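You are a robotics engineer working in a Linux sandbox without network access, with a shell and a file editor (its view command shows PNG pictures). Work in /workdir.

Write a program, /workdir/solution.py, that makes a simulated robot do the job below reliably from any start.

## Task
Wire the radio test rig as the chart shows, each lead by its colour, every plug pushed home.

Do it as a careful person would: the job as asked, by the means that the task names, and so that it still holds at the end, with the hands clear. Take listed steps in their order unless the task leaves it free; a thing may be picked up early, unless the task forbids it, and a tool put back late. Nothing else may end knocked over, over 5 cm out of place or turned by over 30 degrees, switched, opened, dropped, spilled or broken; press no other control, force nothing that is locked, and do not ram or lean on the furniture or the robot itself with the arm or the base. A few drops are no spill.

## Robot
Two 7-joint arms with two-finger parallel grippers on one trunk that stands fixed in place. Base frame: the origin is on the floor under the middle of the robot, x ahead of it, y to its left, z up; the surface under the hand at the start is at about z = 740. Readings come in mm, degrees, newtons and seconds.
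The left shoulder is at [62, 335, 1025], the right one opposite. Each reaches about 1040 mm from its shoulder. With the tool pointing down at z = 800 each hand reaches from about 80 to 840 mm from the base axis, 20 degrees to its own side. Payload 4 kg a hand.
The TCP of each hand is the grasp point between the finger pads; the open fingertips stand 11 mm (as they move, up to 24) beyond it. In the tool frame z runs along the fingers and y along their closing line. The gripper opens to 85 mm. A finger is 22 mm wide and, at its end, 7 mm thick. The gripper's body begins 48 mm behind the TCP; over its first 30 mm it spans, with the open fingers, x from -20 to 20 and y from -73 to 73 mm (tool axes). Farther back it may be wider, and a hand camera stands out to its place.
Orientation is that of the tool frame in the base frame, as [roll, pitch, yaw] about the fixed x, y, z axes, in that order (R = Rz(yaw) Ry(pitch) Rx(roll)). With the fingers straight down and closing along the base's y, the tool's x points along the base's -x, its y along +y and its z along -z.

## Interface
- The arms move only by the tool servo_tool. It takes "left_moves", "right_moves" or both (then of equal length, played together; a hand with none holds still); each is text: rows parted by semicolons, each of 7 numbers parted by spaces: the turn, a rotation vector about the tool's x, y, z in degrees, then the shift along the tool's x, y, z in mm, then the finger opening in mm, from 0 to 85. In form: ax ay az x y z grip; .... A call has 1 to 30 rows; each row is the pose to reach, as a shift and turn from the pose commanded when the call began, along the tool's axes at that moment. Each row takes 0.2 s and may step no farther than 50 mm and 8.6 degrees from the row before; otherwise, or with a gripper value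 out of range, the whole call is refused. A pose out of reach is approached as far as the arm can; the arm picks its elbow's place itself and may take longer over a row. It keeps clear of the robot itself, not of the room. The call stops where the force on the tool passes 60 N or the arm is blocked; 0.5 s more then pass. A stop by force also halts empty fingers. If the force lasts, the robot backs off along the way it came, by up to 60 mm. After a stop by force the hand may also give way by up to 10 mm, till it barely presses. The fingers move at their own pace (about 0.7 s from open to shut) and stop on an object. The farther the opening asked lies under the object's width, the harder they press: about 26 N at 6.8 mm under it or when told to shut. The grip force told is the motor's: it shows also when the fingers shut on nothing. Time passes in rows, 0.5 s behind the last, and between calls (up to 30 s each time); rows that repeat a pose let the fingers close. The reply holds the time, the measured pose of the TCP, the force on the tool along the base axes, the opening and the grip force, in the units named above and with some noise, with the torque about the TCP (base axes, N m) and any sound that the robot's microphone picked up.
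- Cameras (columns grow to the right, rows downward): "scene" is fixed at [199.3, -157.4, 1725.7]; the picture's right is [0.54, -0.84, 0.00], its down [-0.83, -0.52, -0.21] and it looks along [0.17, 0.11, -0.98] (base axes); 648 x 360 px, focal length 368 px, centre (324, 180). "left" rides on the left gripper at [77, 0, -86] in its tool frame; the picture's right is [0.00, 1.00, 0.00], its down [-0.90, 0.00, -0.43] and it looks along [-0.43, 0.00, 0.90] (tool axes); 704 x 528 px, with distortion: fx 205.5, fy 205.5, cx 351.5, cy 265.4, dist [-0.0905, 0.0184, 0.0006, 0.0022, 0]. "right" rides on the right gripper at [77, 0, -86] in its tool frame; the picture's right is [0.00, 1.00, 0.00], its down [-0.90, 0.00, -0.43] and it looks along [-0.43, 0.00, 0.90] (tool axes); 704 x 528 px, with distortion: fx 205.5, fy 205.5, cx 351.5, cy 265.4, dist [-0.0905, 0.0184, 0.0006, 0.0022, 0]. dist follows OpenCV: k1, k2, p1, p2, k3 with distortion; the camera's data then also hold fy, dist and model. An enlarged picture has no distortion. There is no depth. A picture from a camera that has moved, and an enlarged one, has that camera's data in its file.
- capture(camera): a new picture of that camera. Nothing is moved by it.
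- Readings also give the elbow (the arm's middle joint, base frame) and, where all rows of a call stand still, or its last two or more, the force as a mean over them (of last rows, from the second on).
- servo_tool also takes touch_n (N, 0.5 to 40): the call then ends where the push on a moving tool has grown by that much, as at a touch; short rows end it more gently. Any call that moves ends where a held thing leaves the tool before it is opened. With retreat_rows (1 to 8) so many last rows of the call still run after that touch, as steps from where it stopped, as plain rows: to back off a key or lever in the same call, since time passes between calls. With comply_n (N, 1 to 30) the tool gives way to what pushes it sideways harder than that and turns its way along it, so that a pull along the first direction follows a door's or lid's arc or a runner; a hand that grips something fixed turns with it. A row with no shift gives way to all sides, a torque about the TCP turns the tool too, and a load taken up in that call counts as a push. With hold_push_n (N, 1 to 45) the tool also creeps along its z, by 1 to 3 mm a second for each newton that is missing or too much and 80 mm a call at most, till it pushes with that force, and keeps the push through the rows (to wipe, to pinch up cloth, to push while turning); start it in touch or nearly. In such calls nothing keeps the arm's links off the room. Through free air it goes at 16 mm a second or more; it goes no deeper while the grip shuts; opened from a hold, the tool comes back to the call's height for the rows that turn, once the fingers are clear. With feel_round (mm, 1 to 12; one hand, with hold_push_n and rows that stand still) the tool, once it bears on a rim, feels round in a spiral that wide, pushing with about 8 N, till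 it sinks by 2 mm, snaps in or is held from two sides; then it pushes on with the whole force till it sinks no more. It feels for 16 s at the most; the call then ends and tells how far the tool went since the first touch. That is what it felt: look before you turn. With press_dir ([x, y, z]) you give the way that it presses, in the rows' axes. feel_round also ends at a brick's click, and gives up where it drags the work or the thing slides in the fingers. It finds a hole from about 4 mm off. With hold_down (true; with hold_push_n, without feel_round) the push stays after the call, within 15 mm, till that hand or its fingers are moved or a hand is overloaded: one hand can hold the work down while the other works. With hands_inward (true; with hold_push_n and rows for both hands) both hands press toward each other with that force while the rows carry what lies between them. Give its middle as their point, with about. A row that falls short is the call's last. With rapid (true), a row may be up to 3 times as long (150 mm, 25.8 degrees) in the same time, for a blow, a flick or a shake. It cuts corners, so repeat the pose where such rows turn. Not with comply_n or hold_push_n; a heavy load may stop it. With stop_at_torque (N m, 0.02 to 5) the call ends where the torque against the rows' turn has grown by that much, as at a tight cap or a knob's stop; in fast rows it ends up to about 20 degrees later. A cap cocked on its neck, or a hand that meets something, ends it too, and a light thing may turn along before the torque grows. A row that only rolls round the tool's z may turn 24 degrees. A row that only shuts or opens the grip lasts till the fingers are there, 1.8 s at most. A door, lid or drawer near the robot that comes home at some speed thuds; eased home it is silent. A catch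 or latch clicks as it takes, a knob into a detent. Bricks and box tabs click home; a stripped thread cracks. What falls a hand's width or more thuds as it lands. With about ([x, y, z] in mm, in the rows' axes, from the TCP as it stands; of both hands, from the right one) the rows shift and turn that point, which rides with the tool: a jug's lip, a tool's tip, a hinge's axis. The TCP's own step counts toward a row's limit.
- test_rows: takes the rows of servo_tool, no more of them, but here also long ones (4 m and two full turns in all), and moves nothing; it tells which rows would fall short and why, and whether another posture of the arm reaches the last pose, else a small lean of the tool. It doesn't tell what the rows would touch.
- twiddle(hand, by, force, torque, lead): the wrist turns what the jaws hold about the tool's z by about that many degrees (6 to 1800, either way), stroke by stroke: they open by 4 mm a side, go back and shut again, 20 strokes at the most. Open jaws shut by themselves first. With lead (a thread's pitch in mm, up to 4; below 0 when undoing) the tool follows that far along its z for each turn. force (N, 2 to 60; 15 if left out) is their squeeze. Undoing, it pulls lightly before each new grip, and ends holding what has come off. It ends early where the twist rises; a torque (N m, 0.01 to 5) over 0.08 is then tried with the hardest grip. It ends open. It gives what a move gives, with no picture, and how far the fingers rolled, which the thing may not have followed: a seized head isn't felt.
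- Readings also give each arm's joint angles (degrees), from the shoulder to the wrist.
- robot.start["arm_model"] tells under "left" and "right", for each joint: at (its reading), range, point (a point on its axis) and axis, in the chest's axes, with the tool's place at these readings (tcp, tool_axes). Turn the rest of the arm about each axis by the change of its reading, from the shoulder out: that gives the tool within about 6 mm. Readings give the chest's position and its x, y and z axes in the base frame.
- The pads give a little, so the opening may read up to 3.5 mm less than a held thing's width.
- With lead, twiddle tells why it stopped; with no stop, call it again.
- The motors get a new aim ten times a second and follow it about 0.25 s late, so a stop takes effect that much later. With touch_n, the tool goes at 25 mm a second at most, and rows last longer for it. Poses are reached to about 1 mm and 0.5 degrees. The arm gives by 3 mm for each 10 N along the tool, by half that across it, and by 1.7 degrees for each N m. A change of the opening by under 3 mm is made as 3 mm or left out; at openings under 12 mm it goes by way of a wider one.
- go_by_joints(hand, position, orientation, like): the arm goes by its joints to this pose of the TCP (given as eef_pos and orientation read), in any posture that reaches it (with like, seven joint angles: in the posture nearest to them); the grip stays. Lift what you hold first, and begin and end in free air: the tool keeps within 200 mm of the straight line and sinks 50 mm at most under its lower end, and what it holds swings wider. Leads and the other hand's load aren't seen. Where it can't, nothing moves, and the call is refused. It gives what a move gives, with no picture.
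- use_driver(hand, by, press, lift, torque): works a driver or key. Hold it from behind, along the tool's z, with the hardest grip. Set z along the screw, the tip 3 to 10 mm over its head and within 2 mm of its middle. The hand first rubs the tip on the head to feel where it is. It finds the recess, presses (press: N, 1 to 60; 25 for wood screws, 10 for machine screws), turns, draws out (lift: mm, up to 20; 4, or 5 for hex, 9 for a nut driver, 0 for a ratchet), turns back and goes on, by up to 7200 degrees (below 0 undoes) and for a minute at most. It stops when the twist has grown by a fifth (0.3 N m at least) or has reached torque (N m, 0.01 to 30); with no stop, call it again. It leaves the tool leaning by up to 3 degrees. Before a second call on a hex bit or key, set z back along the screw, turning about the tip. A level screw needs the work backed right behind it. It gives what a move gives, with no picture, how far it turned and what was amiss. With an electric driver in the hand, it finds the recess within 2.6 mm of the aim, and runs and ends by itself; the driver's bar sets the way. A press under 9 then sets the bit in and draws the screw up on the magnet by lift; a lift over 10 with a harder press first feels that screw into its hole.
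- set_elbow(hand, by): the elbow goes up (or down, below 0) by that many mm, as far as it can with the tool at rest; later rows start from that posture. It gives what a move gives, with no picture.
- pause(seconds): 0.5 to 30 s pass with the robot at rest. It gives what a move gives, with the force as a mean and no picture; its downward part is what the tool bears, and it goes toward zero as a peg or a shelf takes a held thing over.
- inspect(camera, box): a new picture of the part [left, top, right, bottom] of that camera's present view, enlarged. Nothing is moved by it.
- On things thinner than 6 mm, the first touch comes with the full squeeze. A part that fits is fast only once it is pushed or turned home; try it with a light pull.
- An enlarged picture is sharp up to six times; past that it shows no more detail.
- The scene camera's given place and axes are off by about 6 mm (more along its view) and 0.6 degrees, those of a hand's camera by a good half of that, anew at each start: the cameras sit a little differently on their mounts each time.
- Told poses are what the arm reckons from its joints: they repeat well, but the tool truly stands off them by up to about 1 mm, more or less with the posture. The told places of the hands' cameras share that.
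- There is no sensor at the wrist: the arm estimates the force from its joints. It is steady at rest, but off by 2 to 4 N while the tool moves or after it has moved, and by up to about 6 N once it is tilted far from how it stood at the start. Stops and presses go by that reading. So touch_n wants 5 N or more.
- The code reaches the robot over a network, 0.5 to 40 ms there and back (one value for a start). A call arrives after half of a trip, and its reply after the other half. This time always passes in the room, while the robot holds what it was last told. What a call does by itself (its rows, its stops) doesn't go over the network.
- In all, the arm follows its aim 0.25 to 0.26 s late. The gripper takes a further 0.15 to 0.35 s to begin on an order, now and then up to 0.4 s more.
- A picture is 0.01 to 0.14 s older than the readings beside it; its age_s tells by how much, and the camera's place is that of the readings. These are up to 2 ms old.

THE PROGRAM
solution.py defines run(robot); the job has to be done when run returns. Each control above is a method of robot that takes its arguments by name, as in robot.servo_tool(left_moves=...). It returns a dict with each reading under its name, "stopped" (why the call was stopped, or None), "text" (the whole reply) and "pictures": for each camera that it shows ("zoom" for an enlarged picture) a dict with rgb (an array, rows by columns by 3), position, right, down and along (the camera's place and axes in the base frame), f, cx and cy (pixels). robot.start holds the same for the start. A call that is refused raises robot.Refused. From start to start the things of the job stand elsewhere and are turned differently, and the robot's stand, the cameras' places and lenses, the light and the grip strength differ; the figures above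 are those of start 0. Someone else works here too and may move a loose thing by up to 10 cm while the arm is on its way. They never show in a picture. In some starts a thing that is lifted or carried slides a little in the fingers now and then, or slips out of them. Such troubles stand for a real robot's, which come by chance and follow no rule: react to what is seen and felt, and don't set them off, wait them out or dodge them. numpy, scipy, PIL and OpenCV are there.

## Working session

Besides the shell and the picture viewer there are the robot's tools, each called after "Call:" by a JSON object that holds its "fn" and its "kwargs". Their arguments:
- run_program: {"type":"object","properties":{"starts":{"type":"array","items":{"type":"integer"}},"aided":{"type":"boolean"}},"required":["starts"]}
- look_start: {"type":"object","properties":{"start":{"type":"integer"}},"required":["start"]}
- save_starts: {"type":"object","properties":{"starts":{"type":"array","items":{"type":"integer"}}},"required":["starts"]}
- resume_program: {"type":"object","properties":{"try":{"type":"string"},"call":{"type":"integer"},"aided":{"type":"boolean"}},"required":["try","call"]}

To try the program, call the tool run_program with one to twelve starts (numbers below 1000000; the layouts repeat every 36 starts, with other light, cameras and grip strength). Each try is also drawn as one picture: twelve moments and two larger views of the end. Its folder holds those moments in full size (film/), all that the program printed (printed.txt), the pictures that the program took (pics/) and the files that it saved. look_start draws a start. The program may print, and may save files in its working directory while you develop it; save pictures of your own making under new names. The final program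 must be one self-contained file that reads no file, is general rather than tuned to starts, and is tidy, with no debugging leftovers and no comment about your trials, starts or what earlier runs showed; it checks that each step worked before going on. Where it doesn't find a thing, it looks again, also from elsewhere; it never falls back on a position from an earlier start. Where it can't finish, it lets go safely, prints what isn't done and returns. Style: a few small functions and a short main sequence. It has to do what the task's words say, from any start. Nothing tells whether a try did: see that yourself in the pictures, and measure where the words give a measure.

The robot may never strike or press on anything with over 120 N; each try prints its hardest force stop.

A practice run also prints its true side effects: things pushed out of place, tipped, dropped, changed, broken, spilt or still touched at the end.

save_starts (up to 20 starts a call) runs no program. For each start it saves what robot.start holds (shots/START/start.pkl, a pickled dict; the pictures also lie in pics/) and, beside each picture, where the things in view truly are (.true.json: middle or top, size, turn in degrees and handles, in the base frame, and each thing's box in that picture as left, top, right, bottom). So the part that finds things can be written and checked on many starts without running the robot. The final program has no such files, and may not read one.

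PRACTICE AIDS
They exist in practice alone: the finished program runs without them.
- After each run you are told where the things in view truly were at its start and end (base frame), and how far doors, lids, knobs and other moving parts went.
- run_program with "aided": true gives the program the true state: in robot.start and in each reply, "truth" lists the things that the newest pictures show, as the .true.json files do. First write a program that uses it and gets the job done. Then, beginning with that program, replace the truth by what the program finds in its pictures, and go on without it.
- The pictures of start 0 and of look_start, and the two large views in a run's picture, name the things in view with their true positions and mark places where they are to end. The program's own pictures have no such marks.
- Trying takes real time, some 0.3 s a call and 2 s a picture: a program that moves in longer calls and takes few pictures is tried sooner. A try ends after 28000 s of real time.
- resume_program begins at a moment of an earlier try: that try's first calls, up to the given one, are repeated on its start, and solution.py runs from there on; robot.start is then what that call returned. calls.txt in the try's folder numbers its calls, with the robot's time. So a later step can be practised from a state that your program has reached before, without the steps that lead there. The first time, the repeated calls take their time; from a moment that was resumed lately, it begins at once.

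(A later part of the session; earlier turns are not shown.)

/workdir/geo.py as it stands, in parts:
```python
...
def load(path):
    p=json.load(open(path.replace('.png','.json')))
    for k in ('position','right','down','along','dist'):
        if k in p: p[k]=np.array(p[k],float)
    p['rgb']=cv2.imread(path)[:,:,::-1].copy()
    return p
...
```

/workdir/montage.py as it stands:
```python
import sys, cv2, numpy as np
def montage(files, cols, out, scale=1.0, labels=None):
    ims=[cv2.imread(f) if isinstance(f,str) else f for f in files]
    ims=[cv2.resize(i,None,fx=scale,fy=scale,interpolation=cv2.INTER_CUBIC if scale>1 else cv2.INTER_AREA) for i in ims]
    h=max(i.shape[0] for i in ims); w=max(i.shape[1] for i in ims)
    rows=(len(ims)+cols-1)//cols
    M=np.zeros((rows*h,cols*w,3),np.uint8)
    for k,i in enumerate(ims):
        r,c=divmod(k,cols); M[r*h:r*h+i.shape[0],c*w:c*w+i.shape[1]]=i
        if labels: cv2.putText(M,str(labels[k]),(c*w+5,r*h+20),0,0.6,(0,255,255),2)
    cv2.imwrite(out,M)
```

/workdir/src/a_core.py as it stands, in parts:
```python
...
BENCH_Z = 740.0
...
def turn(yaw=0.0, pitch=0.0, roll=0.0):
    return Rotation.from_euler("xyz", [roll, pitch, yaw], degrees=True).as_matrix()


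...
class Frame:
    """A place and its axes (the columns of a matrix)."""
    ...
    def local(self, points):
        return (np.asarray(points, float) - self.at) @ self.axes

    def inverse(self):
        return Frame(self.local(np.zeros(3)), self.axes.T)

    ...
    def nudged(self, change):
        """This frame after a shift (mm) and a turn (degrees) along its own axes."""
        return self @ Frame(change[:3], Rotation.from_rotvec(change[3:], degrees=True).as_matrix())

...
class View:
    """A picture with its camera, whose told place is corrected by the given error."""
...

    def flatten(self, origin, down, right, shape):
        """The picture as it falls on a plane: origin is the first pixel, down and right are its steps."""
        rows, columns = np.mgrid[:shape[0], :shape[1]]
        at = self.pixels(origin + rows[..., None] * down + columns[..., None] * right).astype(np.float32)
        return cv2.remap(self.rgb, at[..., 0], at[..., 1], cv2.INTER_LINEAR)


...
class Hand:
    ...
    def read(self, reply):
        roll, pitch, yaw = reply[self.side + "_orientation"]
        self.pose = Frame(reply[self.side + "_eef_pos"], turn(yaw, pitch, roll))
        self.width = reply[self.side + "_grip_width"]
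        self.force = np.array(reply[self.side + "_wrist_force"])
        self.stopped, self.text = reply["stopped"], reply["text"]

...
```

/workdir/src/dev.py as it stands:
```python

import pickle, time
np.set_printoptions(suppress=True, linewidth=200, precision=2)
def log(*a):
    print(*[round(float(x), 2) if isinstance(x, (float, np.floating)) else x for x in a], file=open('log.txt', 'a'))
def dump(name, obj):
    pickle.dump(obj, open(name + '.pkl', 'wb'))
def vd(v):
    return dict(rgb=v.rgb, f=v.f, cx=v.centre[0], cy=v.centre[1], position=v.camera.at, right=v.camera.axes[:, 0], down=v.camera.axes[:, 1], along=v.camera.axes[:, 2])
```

View /workdir/v/a.png

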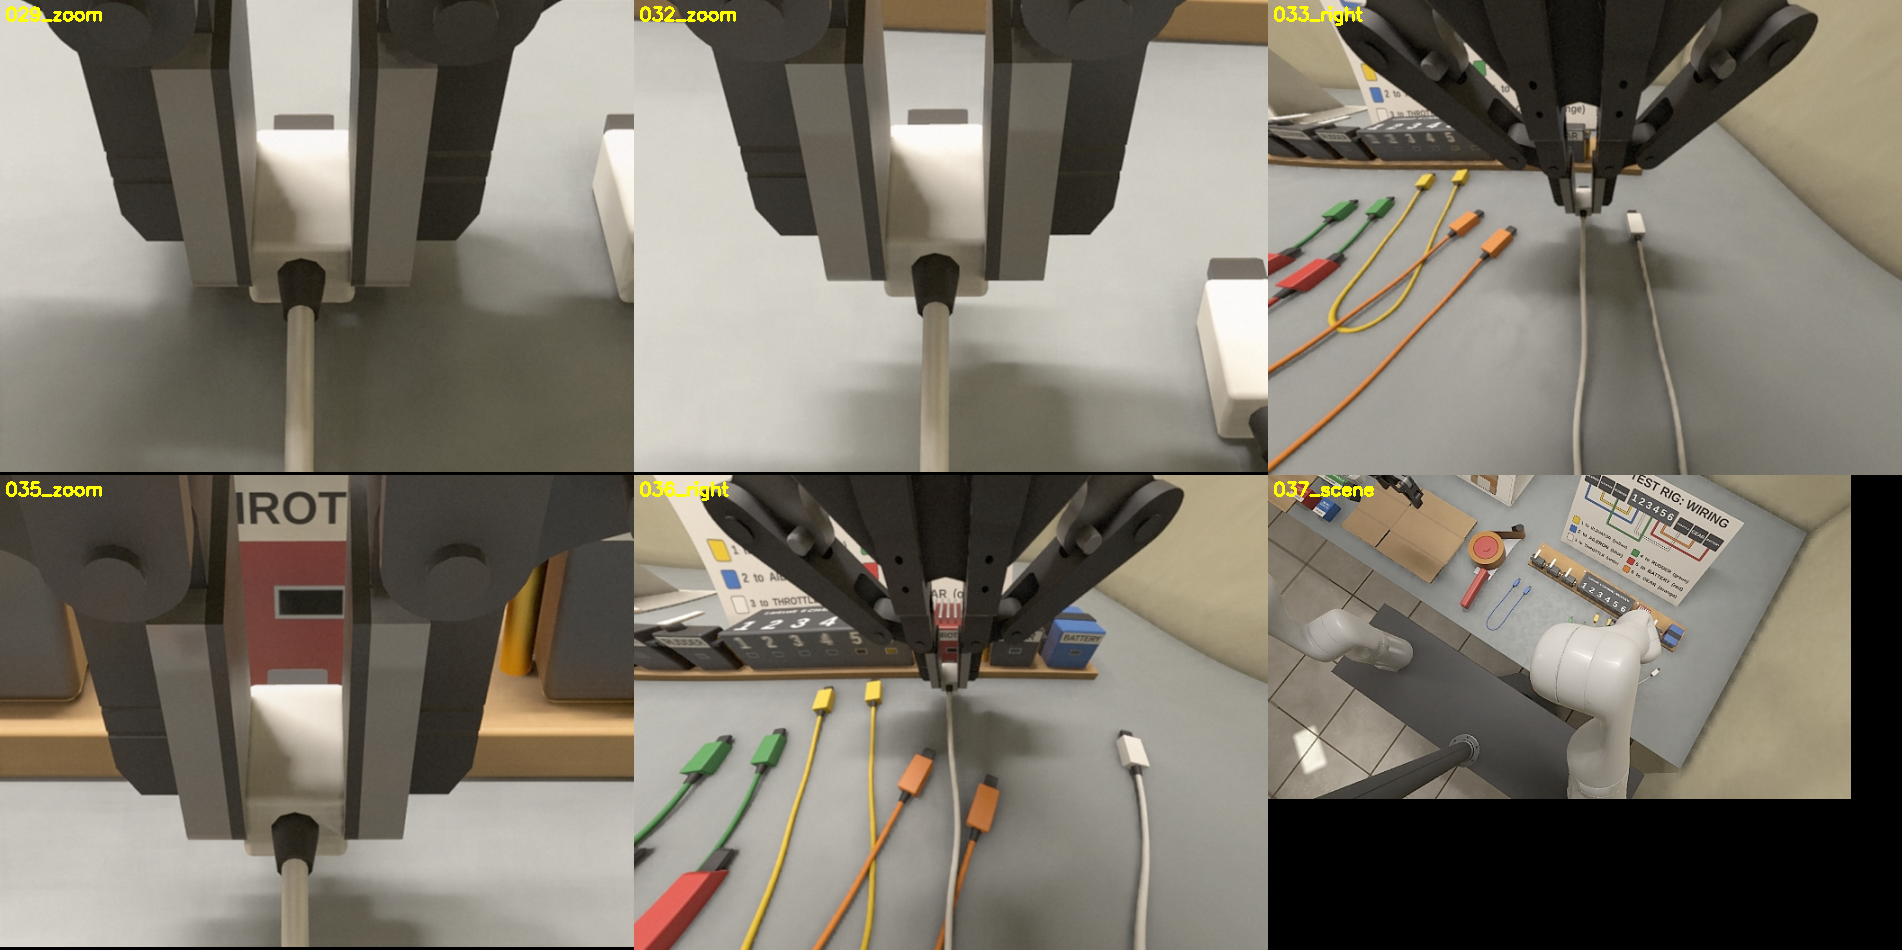

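```bash
cd /workdir && cat > src/c_plugs.py <<'EOF'
# ---------------------------------------------------------------- seeing plugs

# A plug's frame: origin amid the body's front face, x along the nose. Home, it is its socket's frame.
PLUG_LENGTH, PLUG_WIDTH, PLUG_HEIGHT = 22.0, 12.0, 9.0
HUES = {"red": (-14, 11), "orange": (13, 37), "yellow": (39, 70), "green": (90, 165), "blue": (195, 250)}


def lattice(*values):
    return np.stack(np.meshgrid(*values, indexing="ij"), -1).reshape(-1, len(values)).astype(float)


def rounded_box(back, front, width, height, chamfer):
    half = np.array([front - back, width, height]) / 2
    corners = lattice([-1, 1], [-1, 1], [-1, 1])
    return np.concatenate([corners * (half - chamfer * (1 - axis)) for axis in np.eye(3)]) + [(front + back) / 2, 0, 0]


def ring(x, radius):
    angles = np.linspace(0, 2 * np.pi, 16, endpoint=False)
    return np.c_[np.full(16, x), radius * np.cos(angles), radius * np.sin(angles)]


PLUG_PARTS = (rounded_box(-PLUG_LENGTH, 0, PLUG_WIDTH, PLUG_HEIGHT, 0.6),
              rounded_box(-1, 8, 7.6, 3, 0.3),
              np.r_[ring(-22, 2.6), ring(-28.5, 1.9)])


def colour_masks(view):
    """For each lead's colour, and for black, the pixels that have it, judged against the bench around them."""
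    small = cv2.resize(view.rgb, None, fx=120 / view.f, fy=120 / view.f, interpolation=cv2.INTER_AREA)
    bench = cv2.resize(cv2.medianBlur(small, 25), view.rgb.shape[1::-1]).astype(np.float32)
    cast = np.median((bench / (bench.mean(-1, keepdims=True) + 1)).reshape(-1, 3), axis=0)
    ratio = (cv2.GaussianBlur(view.rgb, (0, 0), 0.7) + np.float32(4)) / (cast * bench.mean(-1, keepdims=True) + 4)
    hue, saturation, value = cv2.split(cv2.cvtColor(ratio.astype(np.float32), cv2.COLOR_RGB2HSV))
    masks = {name: ((hue - low) % 360 < high - low) & (saturation > 0.3) & (value > 0.35) for name, (low, high) in HUES.items()}
    masks["white"] = (saturation < 0.27) & (value > 1.3)
    masks["black"] = (saturation < 0.4) & (value < 0.65)
    return {name: mask.astype(np.float32) for name, mask in masks.items()}


def probe(view, image, plug, changes, points):
    """The image's values at these points of the plug, for each of many changes of its pose."""
    spins = Rotation.from_rotvec(changes[:, 3:], degrees=True).as_matrix()
    middle = np.array([-PLUG_LENGTH / 2, 0, 0])
    moved = (points - middle) @ spins.transpose(0, 2, 1) + middle + changes[:, None, :3]
    at = view.pixels(plug(moved)).astype(np.float32)
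    return cv2.remap(image, at[..., 0], at[..., 1], cv2.INTER_LINEAR)


def shifted(plug, change):
    middle = Frame([-PLUG_LENGTH / 2, 0, 0], np.eye(3))
    return (plug @ middle).nudged(change) @ middle.inverse()


def likeness(view, masks, colour, plug, changes):
    """How well the colours fit a plug in each pose: 1 for body, boot and cable in place and nothing more."""
    def share(name, *values):
        return probe(view, masks[name], plug, changes, lattice(*values))
    return (0.6 * share(colour, [-19, -15, -11, -7, -3], [-4, 0, 4], [2]).mean(1)
            - 0.3 * share(colour, [-19, -11, -3], [-10, 10], [0]).mean(1)
            - 0.3 * share(colour, [5, 7, 12], [-2, 0, 2], [1]).mean(1)
            + 0.2 * share("black", [-25, -26.5], [0], [0]).mean(1)
            + 0.2 * share(colour, [-32, -33.5], [-1.5, 0, 1.5], [-0.5]).reshape(-1, 2, 3).max(2).mean(1))


def outline(view, plug):
    """Points of the plug that lie on the visible outlines of its parts, with the outline's normal in the picture."""
    points, normals, nearer = [], [], []
    for part in sorted(PLUG_PARTS, key=lambda part: np.linalg.norm(plug(part.mean(0)) - view.camera.at)):
        pixels = view.pixels(plug(part)).astype(np.float32)
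        hull = cv2.convexHull(pixels, returnPoints=False).ravel()
        for a, b in zip(hull, np.roll(hull, -1)):
            along = pixels[b] - pixels[a]
            count = int(np.linalg.norm(part[b] - part[a]) / 0.7)
            for share in (np.arange(count) + 0.5) / max(count, 1):
                pixel = tuple(map(float, pixels[a] + share * along))
                if all(cv2.pointPolygonTest(other, pixel, False) < 0 for other in nearer):
                    points.append(part[a] + share * (part[b] - part[a]))
                    normals.append(np.array([along[1], -along[0]]) / np.linalg.norm(along))
        nearer.append(pixels[hull])
    return np.array(points), np.array(normals, np.float32)


def fit_plug(views, plug, spans, hidden=None):
    """The pose within the spans (x, y, z, roll, pitch, yaw) whose outline lies best on the pictures' edges."""
    spans = np.array(spans, float)
    unit = np.random.default_rng(0).uniform(-1, 1, (3000, 6))
    unit[0] = 0
    for shrink, blur in ((1, 0.5), (0.4, 0.35), (0.15, 0.2), (0.06, 0.15)):
        changes, scores = unit * spans * shrink, 0
        for view in views:
            scale = view.f / np.linalg.norm(plug.at - view.camera.at)
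            sigma = max(blur * scale, 0.8)
            light = cv2.GaussianBlur(np.log(view.rgb + np.float32(12)), (0, 0), sigma)
            points, normals = outline(view, plug)
            if hidden:
                keep = ~hidden(points)
                points, normals = points[keep], normals[keep]
            across = sum(probe(view, cv2.Sobel(light, -1, 1 - axis, axis, scale=sigma / 8), plug, changes, points)
                         * normals[:, axis, None] for axis in (0, 1))
            strength = np.linalg.norm(across, axis=-1)
            scores = scores + (strength / (strength + 0.15)).mean(1) / len(views)
        plug = shifted(plug, changes[scores.argmax()])
    return plug, scores.max()


def spot_plugs(view, masks, colour):
    """The plugs of this colour that lie on the bench, roughly, each with its likeness."""
    thickness = cv2.distanceTransform(masks[colour].astype(np.uint8), cv2.DIST_L2, 5)
    changes = lattice([-6, -4, -2, 0, 2, 4, 6], [-3, -1.5, 0, 1.5, 3], [0], [0], [0], [0])
    found = []
    for _ in range(12):
        _, radius, _, pixel = cv2.minMaxLoc(thickness)
        middle = view.on_level(pixel, BENCH_Z + PLUG_HEIGHT / 2)
        scale = view.f / view.camera.local(middle)[2]
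        if radius < 3 * scale:
            break
        cv2.circle(thickness, pixel, int(8 * scale), 0, -1)
        poses = [Frame(middle, turn(yaw)) @ Frame([PLUG_LENGTH / 2, 0, 0], np.eye(3)) for yaw in range(-180, 180, 10)]
        scores = np.array([likeness(view, masks, colour, pose, changes) for pose in poses])
        best, change = np.unravel_index(scores.argmax(), scores.shape)
        found.append((scores.max(), shifted(poses[best], changes[change])))
    return found
EOF
python3 - <<'EOF'
import re
s=open('/workdir/src/a_core.py').read()
s=s.replace('''    def flatten(self, origin''','''    def on_level(self, pixel, z):
        """Where the pixel's ray meets the level z (for enlarged pictures, which have no distortion)."""
        ray = self.camera.axes @ np.r_[(pixel - self.centre) / self.f, 1]
        return self.camera.at + ray * (z - self.camera.at[2]) / ray[2]

    def flatten(self, origin''')
open('/workdir/src/a_core.py','w').write(s)
EOF
cat src/a_core.py src/b_rig.py src/c_plugs.py src/dev.py > lib.py
cat > t_det.py <<'EOF'
import pickle,glob,cv2,numpy as np,time
from lib import *
from montage import montage
def draw(im,view,plug,col=(255,0,255)):
    p,n=outline(view,plug)
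    for q in view.pixels(plug(p)): cv2.circle(im,tuple(int(round(c*8)) for c in q),4,col,-1,cv2.LINE_AA,3)
if __name__=='__main__':
  ims=[]
  for f in sorted(glob.glob('runs/01[01]*/data.pkl')):
    D=pickle.load(open(f,'rb'))
    T=[(t['name'][:-5],Frame(t['centre'],turn(t['yaw']+90))@Frame([7,0,0],np.eye(3))) for t in D['things'] if 'plug' in t['name']]
    for k,(v,at,ax) in enumerate(D['survey']):
        V=View(v); t0=time.time(); M=colour_masks(V); im=V.rgb[:,:,::-1].copy()
        good=[];bad=[]
        for c in list(HUES)+['white']:
            for s,p in spot_plugs(V,M,c):
                d=min([(np.linalg.norm((p.at-t.at)[:2]),(p.yaw-t.yaw+180)%360-180) for n,t in T if n==c] or [(-1,0)])
                (good if 0<=d[0]<5 else bad).append(f'{c[0]}{s:.2f}'+(f'({d[0]:.0f},{d[1]:.0f})' if 0<=d[0]<25 else ''))
                if s>0.6: draw(im,V,p)
        print(f[5:-9],k,round(time.time()-t0,1),' '.join(good),'\n    BAD',' '.join(b for b in bad if float(b[1:5])>0.5))
        ims.append(cv2.rotate(im,cv2.ROTATE_180))
  montage(ims[:6],3,'v/a.png',0.9)
EOF
python3 t_det.py
```

```text
010_start0 0 0.7 r1.00(1,-7) r1.00(1,-7) r1.00(1,3) r1.00(1,3) r0.99(2,-7) y1.00(2,-3) y1.00(0,-3) y1.00(3,-3) y0.92(3,-3) y0.89(2,-3) y0.86(3,7) g1.00(3,0) g1.00(1,0) g1.00(3,-10) g1.00(2,0) g0.94(2,0) w1.00(2,-5) w1.00(2,-5) w1.00(2,-5) w1.00(1,-5) 
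    BAD r0.94 r0.88 r0.86 r0.73 o0.69 o0.71 o0.70 o0.79 o0.84 o0.70 o0.81 o1.00 o1.00 o1.00 o1.00 o0.80 b0.92 b0.82 b0.76 b0.83 w0.51
010_start0 1 0.8 y1.00(1,-3) y0.99(1,-3) y0.99(1,-3) y1.00(1,-3) y0.84(4,-3) y0.82(4,-3) g1.00(2,0) g1.00(1,0) g1.00(3,0) g1.00(2,0) b1.00(2,-6) b1.00(2,-6) b1.00(1,-6) b1.00(2,-6) b0.90(3,4) b0.85(2,4) 
    BAD r0.54 r0.54 r0.53 r0.58 r0.70 r0.58 r0.57 r0.62 r0.60 r0.62 r0.62 r0.67 o0.55 o0.56 o0.54 o0.55 y0.79(6,-13) y0.77(6,-13) w0.69 w0.67 w0.56 w0.57 w0.51
010_start10 0 0.6 y1.00(1,-5) y1.00(1,-5) y1.00(2,5) y1.00(1,-5) g1.00(2,1) g1.00(1,1) g1.00(2,1) g1.00(2,1) w1.00(0,3) w1.00(2,-7) w1.00(1,3) w1.00(2,3) w1.00(2,-7) 
    BAD r0.89 r0.85 r0.86 o0.70 o0.66 o0.84 o0.83 o0.75 o0.78 o0.71 o0.82 o1.00 o1.00 o1.00 o1.00 b0.95 b0.88 b0.73 b0.86 w0.80 w0.76 w0.79
010_start10 1 0.8 y0.80(1,-5) y1.00(1,-5) y1.00(1,-5) g1.00(3,-9) g1.00(1,1) g1.00(0,1) g1.00(1,1) b1.00(1,-4) b1.00(2,-4) b1.00(2,-4) b1.00(3,-4) b1.00(1,6) 
    BAD r0.54 r0.54 r0.54 r0.56 r0.70 r0.58 r0.57 r0.57 r0.62 r0.62 r0.67 o0.53 o0.56 o0.55 o0.55 y1.00(7,5) y0.99(6,5) y0.64 y0.65 w0.67 w0.68 w0.61 w0.52 w0.68 w0.67 w0.67
011_start13 0 0.7 y1.00(2,-2) y1.00(2,-2) y1.00(0,-2) y1.00(0,-2) g1.00(1,4) g1.00(0,4) g1.00(1,4) g1.00(2,4) g0.94(2,4) g1.00(3,4) w1.00(1,-1) w1.00(1,-1) w1.00(1,-1) w1.00(1,-1) 
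    BAD r0.87 r0.84 r0.87 r0.75 o0.71 o0.72 o0.74 o0.85 o0.84 o0.74 o0.71 o0.75 o1.00 o1.00 o0.74 o0.85 b0.91 b0.82 b0.69 b0.80 w0.70 w0.72 w0.70 w0.51
011_start13 1 0.8 y1.00(1,-2) y1.00(2,-2) y1.00(2,-2) y1.00(3,-2) y0.83(3,-2) y0.85(2,-2) y0.90(1,-2) y0.90(3,-2) y0.81(4,-2) g1.00(1,-6) g1.00(1,-6) g1.00(1,-6) g1.00(3,-6) b1.00(1,-4) b1.00(1,-4) b1.00(2,-2) b0.94(1,-2) b1.00(4,-2) 
    BAD r0.54 r0.55 r0.57 r0.70 r0.70 r0.62 r0.59 r0.66 r0.58 r0.67 r0.63 r0.67 o0.55 o0.56 o0.54 o0.60 o0.56 w0.62 w0.60 w0.66 w0.67 w0.56 w0.71 w0.54
011_start21 0 0.7 y1.00(2,3) y1.00(2,-7) y1.00(2,-7) y1.00(2,3) y0.90(1,3) g1.00(2,-2) g1.00(3,-2) g1.00(2,-2) g1.00(2,-2) g0.97(4,-2) w1.00(2,4) w1.00(1,-6) w1.00(1,-6) w1.00(2,-6) 
    BAD r0.82 r0.83 r0.77 r0.73 o0.70 o0.71 o0.77 o1.00 o0.81 o0.70 o1.00 o1.00 o0.82 o0.81 o0.80 o0.67 b0.96 b0.84 b0.75 b0.83 b0.93 w0.72 w0.68 w0.71 w0.71 w0.66
011_start21 1 0.7 y1.00(2,-7) y1.00(3,-7) y1.00(2,-7) y1.00(3,-7) y0.81(4,-7) y0.96(3,-7) y0.90(3,-7) y0.87(1,3) g1.00(1,-2) g1.00(2,-2) g1.00(2,-2) g1.00(3,-2) g1.00(2,-2) b1.00(2,-7) b1.00(2,-7) b1.00(2,-7) b1.00(3,-7) 
    BAD r0.54 r0.54 r0.53 r0.57 r0.70 r0.58 r0.57 r0.57 r0.62 r0.56 r0.67 r0.63 o0.55 o0.56 o0.56 o0.55 o0.55 y0.84(5,3) w0.67 w0.56 w0.66 w0.55 w0.60 w0.52 w0.71
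011_start27 0 0.6 y1.00(1,-1) y1.00(1,0) y1.00(1,0) y1.00(1,-1) y0.94(2,-1) g1.00(1,5) g1.00(2,-5) g1.00(2,5) g1.00(1,-5) g1.00(2,-5) g1.00(2,5) g0.99(3,5) w1.00(0,2) w1.00(1,2) w1.00(1,2) w1.00(0,2) 
    BAD r0.88 r0.79 r0.73 o0.71 o0.66 o0.82 o0.83 o0.78 o0.70 o0.80 o1.00 o1.00 o1.00 o1.00 o0.85 b0.96 b0.88 b0.74 b0.90
011_start27 1 0.7 y1.00(3,0) y1.00(2,-1) y1.00(2,-1) y0.99(2,0) y1.00(1,0) y0.85(3,0) y0.90(1,-1) y0.87(3,-1) y0.91(5,-10) g1.00(3,-5) g1.00(1,-5) g1.00(2,-5) g1.00(2,-5) b1.00(1,3) b1.00(3,-7) b1.00(2,3) b1.00(2,3) 
    BAD r0.54 r0.56 r0.57 r0.65 r0.70 r0.57 r0.62 r0.57 r0.60 r0.67 r0.64 r0.70 o0.55 o0.56 o0.56 o0.55 o0.55 b1.00(5,3) w0.66 w0.67 w0.60
011_start32 0 0.6 y1.00(3,0) y1.00(3,1) y1.00(3,1) y1.00(1,0) y0.90(2,0) g1.00(3,0) g1.00(4,-1) g1.00(3,0) g0.99(3,-1) w1.00(1,3) w1.00(3,3) w1.00(2,3) w1.00(2,3) 
    BAD r0.89 r0.88 r0.89 r0.76 o0.70 o0.71 o0.76 o0.81 o0.71 o0.80 o0.76 o0.85 o1.00 o0.82 o1.00 o0.97 b0.92 b0.78 b0.70 b0.72 w0.70 w0.60 w0.67
011_start32 1 0.7 y1.00(2,0) y1.00(2,0) y0.85(3,0) y0.86(3,0) g1.00(2,-1) g1.00(3,0) g1.00(2,-1) g1.00(2,0) g0.75(5,-1) b1.00(2,2) b1.00(4,-8) b1.00(4,-7) b1.00(2,3) 
    BAD r0.54 r0.54 r0.54 r0.56 r0.70 r0.57 r0.58 r0.58 r0.62 r0.61 r0.67 o0.55 o0.56 o0.55 y0.61(21,151) y0.68(24,-179) w0.63 w0.80 w0.80 w0.54 w0.62 w0.52 w0.70
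011_start35 0 0.6 y1.00(2,-2) y1.00(1,-4) y1.00(2,-4) y1.00(1,-2) y0.75(3,-2) y0.83(2,-2) g1.00(3,-4) g1.00(1,-4) g1.00(2,-4) g1.00(1,-4) w1.00(2,-5) w1.00(1,-5) w1.00(2,-5) 
    BAD r0.93 r0.87 r0.89 r0.72 o0.70 o0.74 o0.73 o0.84 o0.80 o0.71 o0.80 o1.00 o1.00 o1.00 o1.00 o0.86 b0.92 b0.81 b0.76
011_start35 1 0.7 y1.00(5,-4) y0.83(2,-2) y0.80(4,-4) g1.00(5,-4) g1.00(4,-4) g1.00(4,-4) g1.00(3,-4) b1.00(5,-8) b1.00(5,-8) b1.00(4,2) 
    BAD r0.54 r0.54 r0.54 r0.54 r0.61 r0.56 r0.56 r0.56 r0.54 r0.53 r0.62 r0.57 o0.55 o0.56 o0.56 y1.00(5,-2) y1.00(6,-4) y1.00(5,-2) y0.87(6,-2) y0.85(7,-4) y0.90(7,-2) b1.00(5,-8) b1.00(5,-8) w0.63 w0.64 w0.51 w0.67
011_start64 0 0.8 r1.00(1,3) r1.00(1,3) r0.81(2,3) y1.00(1,-6) y1.00(3,-6) y1.00(3,-6) y1.00(2,-6) g1.00(2,5) g1.00(2,-6) g1.00(3,-5) g1.00(3,-6) g0.91(2,4) w1.00(3,-3) w1.00(3,-3) w1.00(3,-3) w1.00(2,-3) 
    BAD r0.58(23,-177) r0.89 r0.87 r0.56(22,-177) r0.88 r0.80 o0.71 o0.73 o0.80 o0.75 o0.60 o0.83 o0.71 o0.83 o0.84 o1.00 o0.83 o1.00 g0.66(23,155) g0.60 g0.90(7,-5) b0.94 b0.83 b0.74 b0.90 w0.75 w0.70 w0.75 w0.72 w0.71 w0.67 w0.71 w0.66
011_start64 1 0.8 y0.92(4,-6) y0.99(3,-6) y0.97(2,4) y0.90(4,-6) y0.86(4,-6) g1.00(3,-6) g1.00(3,-6) g1.00(4,-5) g1.00(3,-5) g0.97(4,-5) b1.00(4,-5) b1.00(2,-5) b1.00(3,-5) b1.00(3,-5) 
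    BAD r0.54 r0.54 r0.54 r0.54 r0.57 r0.54 r0.52 r0.54 r0.57 r0.57 r0.52 r0.64 o0.55 o0.65 y0.90(5,-6) y0.80(6,-6) y0.80(6,-6) y0.83(7,4) w0.57 w0.73 w0.68 w0.80 w0.77 w0.79 w0.78 w0.71 w0.79 w0.78 w0.72 w0.65
```

```bash
cd /workdir && python3 - <<'EOF'
s=open('/workdir/src/c_plugs.py').read()
i=s.index('def spot_plugs')
s=s[:i]+'''def spot_plugs(view, masks, colour, rig):
    """The plugs of this colour that lie on the bench before the rig, the likeliest first, each with its likeness."""
    thickness = cv2.distanceTransform(masks[colour].astype(np.uint8), cv2.DIST_L2, 5)
    steps = np.arange(-4.5, 5, 1.5)
    changes, found = lattice(steps, steps, [0], [0], [0], range(-180, 180, 10)), []
    while True:
        _, radius, _, pixel = cv2.minMaxLoc(thickness)
        middle = view.on_level(pixel, BENCH_Z + PLUG_HEIGHT / 2)
        scale = view.f / view.camera.local(middle)[2]
        if radius < max(3 * scale, 2):
            return sorted(found, key=lambda entry: -entry[0])
        cv2.circle(thickness, pixel, int(max(8 * scale, radius)), 0, -1)
        if rig.local(middle)[0] < -10 and radius < 14 * scale:
            plug = Frame(middle + [PLUG_LENGTH / 2, 0, 0], np.eye(3))
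            scores = likeness(view, masks, colour, plug, changes)
            found.append((scores.max(), shifted(plug, changes[scores.argmax()])))
'''
open('/workdir/src/c_plugs.py','w').write(s)
EOF
cat src/a_core.py src/b_rig.py src/c_plugs.py src/dev.py > lib.py
cat > t_det.py <<'EOF'
import pickle,glob,cv2,numpy as np,time
from lib import *
from montage import montage
def draw(im,view,plug,col=(255,0,255)):
    p,n=outline(view,plug)
    for q in view.pixels(plug(p)): cv2.circle(im,tuple(int(round(c*8)) for c in q),4,col,-1,cv2.LINE_AA,3)
if __name__=='__main__':
  ims=[]
  for f in sorted(glob.glob('runs/01[01]*/data.pkl')):
    D=pickle.load(open(f,'rb'))
    T=[(t['name'][:-5],Frame(t['centre'],turn(t['yaw']+90))@Frame([7,0,0],np.eye(3))) for t in D['things'] if 'plug' in t['name']]
    for k,(v,at,ax) in enumerate(D['survey']):
        V=View(v); t0=time.time(); M=colour_masks(V); im=V.rgb[:,:,::-1].copy()
        good=[];bad=[]
        for c in list(HUES)+['white']:
            kept=[]
            for s,p in spot_plugs(V,M,c,Frame(at,ax)):
                if s<0.6 or any(np.linalg.norm(p([-11,0,0])-q([-11,0,0]))<10 for q in kept): continue
                p,e=fit_plug([V],p,[4,4,0,0,0,12]); kept.append(p)
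                d=min([(np.linalg.norm((p.at-t.at)[:2]),(p.yaw-t.yaw+180)%360-180,*(p.at-t.at)[:2]) for n,t in T if n==c] or [(-1,0,0,0)])
                (good if 0<=d[0]<8 else bad).append(f'{c[0]}{s:.2f}/{e:.2f}'+(f'({d[2]:.0f},{d[3]:.0f},{d[1]:.0f})' if 0<=d[0]<25 else ''))
                draw(im,V,p)
        print(f[5:-9],k,round(time.time()-t0,1),' '.join(good),'\n    BAD',' '.join(bad))
        ims.append(cv2.rotate(im,cv2.ROTATE_180))
  montage(ims[4:6]+ims[-4:],3,'v/a.png',0.9)
EOF
python3 t_det.py
```

```text
010_start0 0 4.1 r1.00/0.61(-0,-0,-1) r1.00/0.61(-0,0,-0) y1.00/0.59(-1,-1,-1) y1.00/0.58(-1,-1,-0) g1.00/0.60(-1,-1,-1) g1.00/0.58(-0,-0,-1) w1.00/0.54(-0,0,-0) w1.00/0.54(-1,0,-0) 
    BAD o1.00/0.54 o1.00/0.56
010_start0 1 6.9 r1.00/0.61(-1,1,0) r1.00/0.58(-0,1,0) y1.00/0.59(-0,-0,-1) y0.98/0.58(-1,-0,-0) g1.00/0.58(-0,1,-0) g1.00/0.56(-0,0,-0) b1.00/0.58(1,0,-0) b1.00/0.56(0,1,-0) 
    BAD r0.78/0.31 r0.71/0.19 r0.70/0.30 r0.66/0.21 r0.64/0.20 o0.65/0.30 o0.64/0.22 o0.61/0.19 w0.68/0.36
010_start10 0 3.5 y1.00/0.58(0,1,2) y1.00/0.57(0,1,1) g1.00/0.55(-1,1,0) g1.00/0.53(-0,0,0) w1.00/0.61(0,1,1) w1.00/0.58(-0,1,1) 
    BAD o1.00/0.57 o1.00/0.55 w0.80/0.32
010_start10 1 9.7 r1.00/0.64(0,0,0) r1.00/0.63(1,0,0) y1.00/0.64(1,1,-0) y0.88/0.39(1,2,-2) g1.00/0.56(0,0,-1) g1.00/0.59(0,1,-0) b1.00/0.63(1,1,-0) b1.00/0.60(1,-0,-0) 
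    BAD r0.80/0.32 r0.79/0.18 r0.70/0.28 r0.69/0.13 r0.65/0.18 r0.65/0.32 r0.64/0.12 o0.65/0.21 o0.65/0.21 o0.65/0.34 o0.64/0.32 o0.62/0.17 y0.64/0.23 w0.73/0.28 w0.68/0.42 w0.64/0.36 w0.63/0.34
011_start13 0 4.0 y1.00/0.55(0,-1,-1) y1.00/0.54(-0,-0,-0) g1.00/0.56(0,-1,0) g1.00/0.54(0,-1,0) w1.00/0.62(0,-1,0) w1.00/0.66(0,0,0) 
    BAD o1.00/0.49 o1.00/0.51 w0.72/0.41 w0.71/0.36
011_start13 1 6.7 r0.90/0.53(0,1,0) r0.87/0.53(-0,1,0) y1.00/0.58(-0,1,-0) y1.00/0.57(0,0,-1) g1.00/0.55(0,-0,-1) g1.00/0.55(1,1,-0) b1.00/0.55(0,1,0) b1.00/0.50(0,1,-0) 
    BAD r0.75/0.31 r0.70/0.20 r0.70/0.30 r0.65/0.21 r0.65/0.20 o0.65/0.21 o0.65/0.18 w0.65/0.37 w0.65/0.33
011_start21 0 4.6 y1.00/0.65(0,-1,-0) y1.00/0.64(-0,-1,-0) g1.00/0.60(-0,-2,-0) g1.00/0.59(0,-2,-0) w1.00/0.60(-0,1,0) w1.00/0.71(-0,-0,-0) 
    BAD o1.00/0.62 o1.00/0.61 o0.77/0.37 w0.74/0.35 w0.68/0.43 w0.65/0.40
011_start21 1 8.0 r1.00/0.60(1,1,-0) r1.00/0.62(1,-0,-1) y1.00/0.64(-0,1,0) y1.00/0.63(0,1,1) g1.00/0.58(1,-0,-0) g1.00/0.57(0,-0,-0) b1.00/0.63(1,1,0) b1.00/0.60(1,0,0) 
    BAD r0.79/0.31 r0.77/0.17 r0.71/0.16 r0.70/0.28 r0.66/0.15 r0.65/0.17 o1.00/0.67 o0.67/0.36 o0.62/0.22 o0.61/0.17 w0.68/0.41 w0.63/0.43
011_start27 0 3.3 y1.00/0.55(-0,0,2) y1.00/0.54(-0,0,2) g1.00/0.57(-0,-0,-0) g1.00/0.56(0,-0,-0) w1.00/0.50(-1,1,0) w1.00/0.52(0,0,-0) 
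    BAD o1.00/0.54 o1.00/0.52
011_start27 1 7.9 r1.00/0.54(1,-0,0) r1.00/0.57(1,-0,-1) y1.00/0.61(1,0,1) y1.00/0.61(1,-0,0) g1.00/0.59(1,0,-0) g1.00/0.59(1,0,0) b1.00/0.59(1,1,1) b1.00/0.54(0,1,1) 
    BAD r0.78/0.32 r0.70/0.28 r0.69/0.20 r0.65/0.17 r0.64/0.21 r0.64/0.21 o0.65/0.32 o0.65/0.25 o0.64/0.22 o0.63/0.23 w0.67/0.37
011_start32 0 3.8 y1.00/0.64(-0,-2,-0) y1.00/0.63(-1,-1,1) g1.00/0.62(-1,-2,0) g1.00/0.60(-1,-2,0) w1.00/0.66(-0,-2,0) w1.00/0.60(-1,-1,0) 
    BAD o1.00/0.61 o1.00/0.61 w0.69/0.35
011_start32 1 8.9 r1.00/0.59(-1,-1,-0) r1.00/0.61(-1,-1,0) y1.00/0.64(-0,-1,0) g1.00/0.57(-1,-2,-0) g1.00/0.59(-1,-1,0) b1.00/0.56(-1,-1,1) b1.00/0.51(-0,-2,-0) 
    BAD r0.80/0.18 r0.79/0.26 r0.78/0.38 r0.69/0.18 r0.65/0.19 r0.64/0.20 o0.65/0.31 o0.62/0.24 o0.62/0.23 o0.61/0.20 y0.68/0.36 w0.80/0.35 w0.67/0.36 w0.60/0.37
011_start35 0 3.4 y1.00/0.56(0,-0,-1) y1.00/0.56(-0,0,-0) g1.00/0.52(0,-1,-0) g1.00/0.54(-0,-0,-0) w1.00/0.52(-0,-0,-1) w1.00/0.51(-0,0,0) 
    BAD o1.00/0.50 o1.00/0.51
011_start35 1 8.4 r1.00/0.61(1,-2,-1) r1.00/0.64(0,-2,-1) y1.00/0.65(0,-4,-1) y1.00/0.65(-0,-3,-0) g1.00/0.63(0,-3,-0) g1.00/0.61(-0,-3,-0) b1.00/0.62(2,-3,-1) b1.00/0.59(1,-2,-0) 
    BAD r0.80/0.38 r0.80/0.28 r0.73/0.24 r0.69/0.21 r0.67/0.24 r0.64/0.35 r0.63/0.23 o0.65/0.29 o0.65/0.25 o0.61/0.20 w0.64/0.39 w0.60/0.39
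011_start64 0 6.2 r1.00/0.63(-0,-2,-0) y1.00/0.61(-0,-0,-0) y1.00/0.61(1,-1,-1) g1.00/0.51(-0,-1,0) g1.00/0.58(1,-1,-1) w1.00/0.57(1,-0,0) w1.00/0.58(0,-0,1) 
    BAD o1.00/0.58 o1.00/0.58 g0.60/0.20 w0.75/0.27 w0.71/0.36 w0.68/0.33 w0.66/0.33 w0.63/0.21
011_start64 1 7.9 r1.00/0.66(-1,-2,-1) r1.00/0.66(-1,-1,-1) y0.98/0.67(-2,-2,-1) y0.92/0.67(-2,-3,-1) g1.00/0.64(-1,-1,-1) g1.00/0.63(-2,-1,-0) b1.00/0.64(1,-1,-0) b1.00/0.62(-0,-1,-1) 
    BAD r0.75/0.18 r0.72/0.19 r0.71/0.41 r0.70/0.30 r0.69/0.19 r0.60/0.20 o0.69/0.32 o0.62/0.22 w0.79/0.25 w0.71/0.39
```

View /workdir/v/a.png

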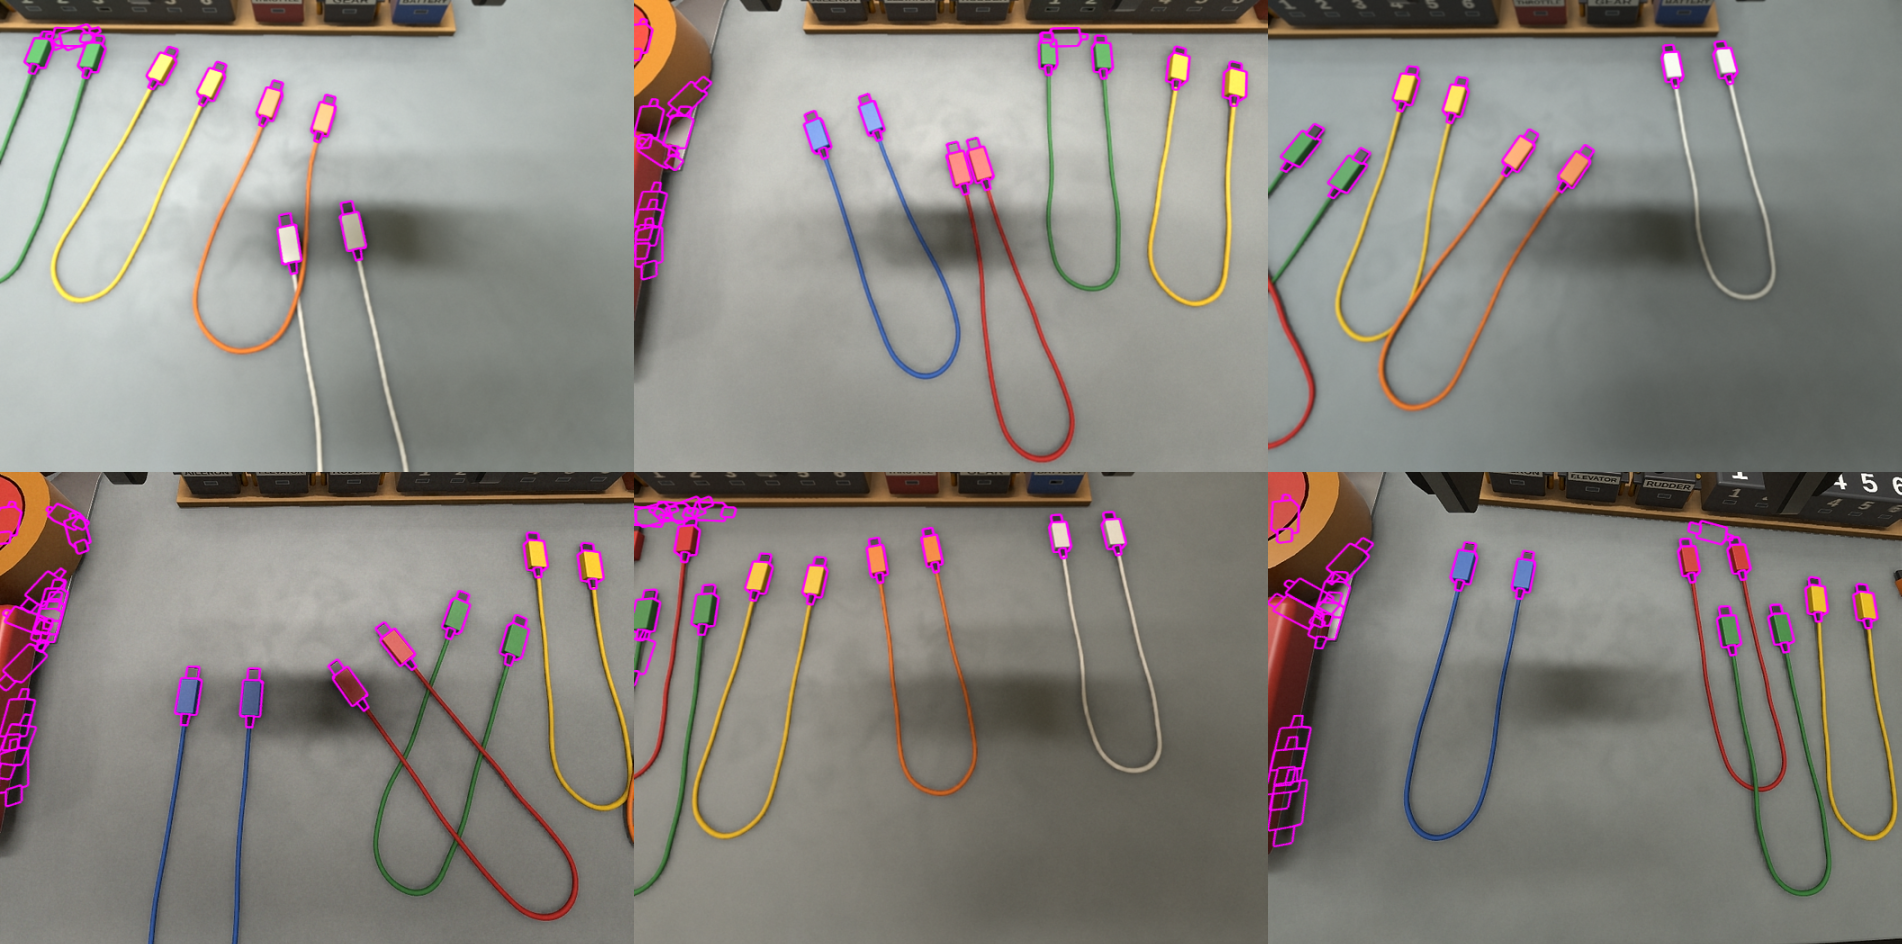

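```bash
cd /workdir && cat > t_close.py <<'EOF'
import pickle,glob,cv2,numpy as np,time
from lib import *
from t_det import draw
from montage import montage
ims=[]
for f in sorted(glob.glob('runs/01[01]*/data.pkl')):
    D=pickle.load(open(f,'rb')); out=[]
    for v,t,side,at,ax,w in D['close']:
        V=View(v); T=Frame(t['centre'],turn(t['yaw']+90))@Frame([7,0,0],np.eye(3)); T.at[2]=744.5
        t0=time.time()
        p,e=fit_plug([V],T.nudged([1.5,-1,0,0,0,3]),[4,4,0,0,0,10])
        q,e2=fit_plug([V],p,[3,1,4,8,8,2])
        M=colour_masks(V); l=likeness(V,M,t['name'][:-5],p,np.zeros((1,6)))[0]
        d=T.local(p.at); r=p.inverse()@q
        print(f[9:-9],side[0],t['name'][0],d[:2].round(1),round((p.yaw-T.yaw),1),'e',round(e,2),round(e2,2),'like',round(l,2),'free',r.at.round(1),Rotation.from_matrix(r.axes).as_rotvec(degrees=True).round(1),round(time.time()-t0,1))
        im=V.rgb[:,:,::-1].copy(); draw(im,V,p); c=V.pixels(p([-11,0,0])).astype(int)
        ims.append(cv2.rotate(im[c[1]-150:c[1]+150,c[0]-80:c[0]+80],cv2.ROTATE_180))
montage(ims[12:30],6,'v/a.png',1.6)
EOF
python3 t_close.py
```

```text
start0 r w [-0.6  0.8] -0.3 e 0.68 0.67 like 0.88 free [ 0.8 -0.1 -2.3] [-2.8  0.3 -0.3] 0.8
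start0 r w [-0.1  1. ] -0.4 e 0.68 0.65 like 0.84 free [ 0.8 -0.1 -2.3] [-3.1  0.7 -0.3] 0.8
start0 r y [-0.4  0.9] -0.5 e 0.67 0.68 like 1.0 free [ 0.1  0.  -0.5] [0.1 1.9 0. ] 0.8
start0 l b [1.1 1. ] 0.1 e 0.56 0.56 like 1.0 free [ 0.   0.  -0.2] [0.4 1.4 0. ] 0.8
start0 l g [0.4 0.4] -0.5 e 0.49 0.49 like 1.0 free [ 0.   0.1 -0.3] [1.2 1.8 0.1] 0.8
start0 l r [0.2 0.7] 0.0 e 0.6 0.6 like 1.0 free [ 0.  -0.  -0.2] [-1.3  0.8  0. ] 0.8
start10 r w [0.7 1.1] 0.2 e 0.63 0.61 like 1.0 free [ 0.6 -0.  -1.6] [-2.8 -0.4 -0.1] 0.8
start10 r w [0.5 0.5] 0.2 e 0.62 0.62 like 1.0 free [ 0.3 -0.1 -0.8] [-2.8  0.7 -0.1] 0.8
start10 r y [0.2 1.2] -0.0 e 0.62 0.63 like 1.0 free [ 0.3 -0.  -1.1] [-0.2  1.5 -0.1] 0.8
start10 l b [1.4 0.7] 0.1 e 0.58 0.59 like 1.0 free [ 0.2 -0.  -0.6] [-0.2  0.7  0. ] 0.8
start10 l r [1.  0.3] 0.3 e 0.61 0.61 like 1.0 free [ 0.2  0.  -0.8] [-0.   1.   0.1] 0.8
start10 l g [ 0.8 -0. ] -0.4 e 0.51 0.52 like 1.0 free [ 0.1 -0.  -0.4] [ 0.1  1.2 -0.1] 0.8
start13 r w [-0.1  0.3] 0.3 e 0.58 0.55 like 0.68 free [ 1.4  0.1 -3.6] [ 4.1 -0.8  0.3] 0.8
start13 r w [-0.5 -0.6] 0.3 e 0.6 0.61 like 0.72 free [-0.1 -0.1 -0.2] [-0.3  2.4 -0.2] 0.8
start13 r y [-0.1 -0.2] -0.4 e 0.61 0.63 like 1.0 free [ 0.3 -0.  -0.9] [ 0.   1.9 -0. ] 0.8
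start13 l b [0.1 1.3] 0.2 e 0.55 0.55 like 1.0 free [-0.  -0.  -0.3] [0.4 2.3 0. ] 0.8
start13 l r [-0.   1.4] -0.1 e 0.57 0.58 like 0.85 free [ 0.2  0.1 -0.5] [1.4 1.3 0. ] 0.8
start13 l g [0.  1.1] 0.0 e 0.52 0.52 like 0.88 free [-0.3 -0.   0.7] [-0.4  0.8 -0. ] 0.8
start21 r w [-0.  -0.3] -0.4 e 0.66 0.69 like 0.88 free [-0.1 -0.  -0.3] [-0.1  4.3 -0.1] 0.8
start21 r w [-0.6  0.6] -0.4 e 0.66 0.64 like 1.0 free [ 0.4  0.1 -1.3] [2.8 1.2 0.1] 0.8
start21 r y [-0.7  0.3] -0.1 e 0.66 0.66 like 1.0 free [ 0.2 -0.  -0.6] [-0.7  0.4  0. ] 0.8
start21 l b [0.4 0.8] -0.1 e 0.56 0.56 like 1.0 free [ 0.4 -0.1 -1.1] [-2.3  0.9 -0.1] 0.8
start21 l r [0.5 0.2] -0.1 e 0.61 0.62 like 1.0 free [ 0.2 -0.  -0.8] [-0.5  0.9 -0.1] 0.8
start21 l g [0.4 0.1] 0.3 e 0.54 0.54 like 1.0 free [ 0.  -0.  -0.2] [ 0.3  0.4 -0.1] 0.8
start27 r w [0.1 0. ] 0.0 e 0.66 0.66 like 0.97 free [-0.1  0.  -0.1] [ 0.6  4.9 -0. ] 0.8
start27 r w [-0.   0.4] 0.2 e 0.65 0.65 like 0.92 free [ 0.4 -0.1 -1.4] [-3.2  2.6 -0. ] 0.8
start27 r y [-0.2  0.2] 0.4 e 0.63 0.64 like 1.0 free [ 0.2 -0.  -0.6] [ 0.4  2.  -0.1] 0.8
start27 l b [ 1.4 -0.3] 0.5 e 0.58 0.58 like 1.0 free [ 0.1 -0.  -0.4] [ 0.4  1.7 -0.1] 0.8
start27 l r [ 1.3 -0.6] 0.1 e 0.57 0.58 like 1.0 free [ 0.3  0.  -0.7] [ 0.5  1.5 -0. ] 0.9
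start27 l g [ 1.  -0.4] -0.3 e 0.49 0.49 like 1.0 free [ 0.2  0.  -0.8] [0.8 1.2 0.1] 0.8
start32 r w [-1.  -0.4] 0.3 e 0.7 0.69 like 0.9 free [-0.1 -0.  -0. ] [ 0.1  4.  -0. ] 0.9
start32 r w [-0.2 -0.7] 0.3 e 0.72 0.72 like 0.85 free [-0.2 -0.1  0.1] [-0.4  2.7 -0.2] 0.9
start32 r y [-0.9 -0.6] -0.1 e 0.66 0.66 like 1.0 free [ 0.2  0.  -0.8] [-0.   1.3  0. ] 0.9
start32 l b [-1.4 -1.3] 0.2 e 0.56 0.56 like 1.0 free [ 0.1  0.  -0.4] [0.6 1.4 0. ] 0.9
start32 l r [-0.5 -1.5] 0.1 e 0.6 0.61 like 1.0 free [-0.   0.  -0.1] [ 0.5  1.  -0. ] 0.9
start32 l g [-0.6 -1.1] 0.2 e 0.53 0.54 like 1.0 free [-0.2  0.   0.3] [0.4 1.2 0. ] 0.9
start35 r w [-0.2 -0.3] -0.2 e 0.63 0.64 like 1.0 free [ 0.4 -0.  -1.4] [-1.7  1.7 -0.1] 0.9
start35 r w [-0.3 -0.6] -0.3 e 0.64 0.64 like 0.86 free [ 0.3  0.  -1.2] [-1.9  1.1  0. ] 0.8
start35 r y [ 0.3 -0.3] -0.2 e 0.59 0.6 like 1.0 free [ 0.8 -0.  -2.1] [-2.6  0.1 -0. ] 0.9
start35 l b [ 0.8 -1.6] -0.7 e 0.57 0.57 like 1.0 free [ 0.   0.  -0.2] [ 0.5  0.5 -0. ] 0.8
start35 l r [-0.2 -1.3] -1.0 e 0.6 0.62 like 1.0 free [ 0.2  0.  -0.8] [0.1 1.8 0.1] 0.8
start35 l g [ 0.3 -0.9] -0.3 e 0.58 0.58 like 1.0 free [ 0.4 -0.  -1. ] [-2.   0.6  0. ] 0.8
start64 r w [-0.5  0.9] 0.3 e 0.67 0.65 like 1.0 free [ 0.9 -0.  -2.5] [-3.2 -0.3 -0. ] 0.9
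start64 r w [0.3 1.1] 0.4 e 0.67 0.65 like 0.9 free [ 0.8 -0.1 -2.2] [-2.8  0.1 -0.3] 0.9
start64 r y [0.6 0.3] -0.2 e 0.64 0.64 like 1.0 free [ 0.3 -0.  -0.8] [-0.5  1.1 -0.1] 0.9
start64 l b [-1.1  0.8] -0.8 e 0.58 0.58 like 1.0 free [ 0.3 -0.1 -0.7] [ 0.1  0.6 -0.1] 0.9
start64 l r [-0.9  0.8] -1.3 e 0.62 0.62 like 1.0 free [ 0.2 -0.1 -0.5] [-0.1  0.2  0. ] 0.9
start64 l g [-1.1  0.2] -0.5 e 0.54 0.54 like 1.0 free [ 0.3 -0.1 -1. ] [ 0.5 -0.5  0. ] 0.9
```

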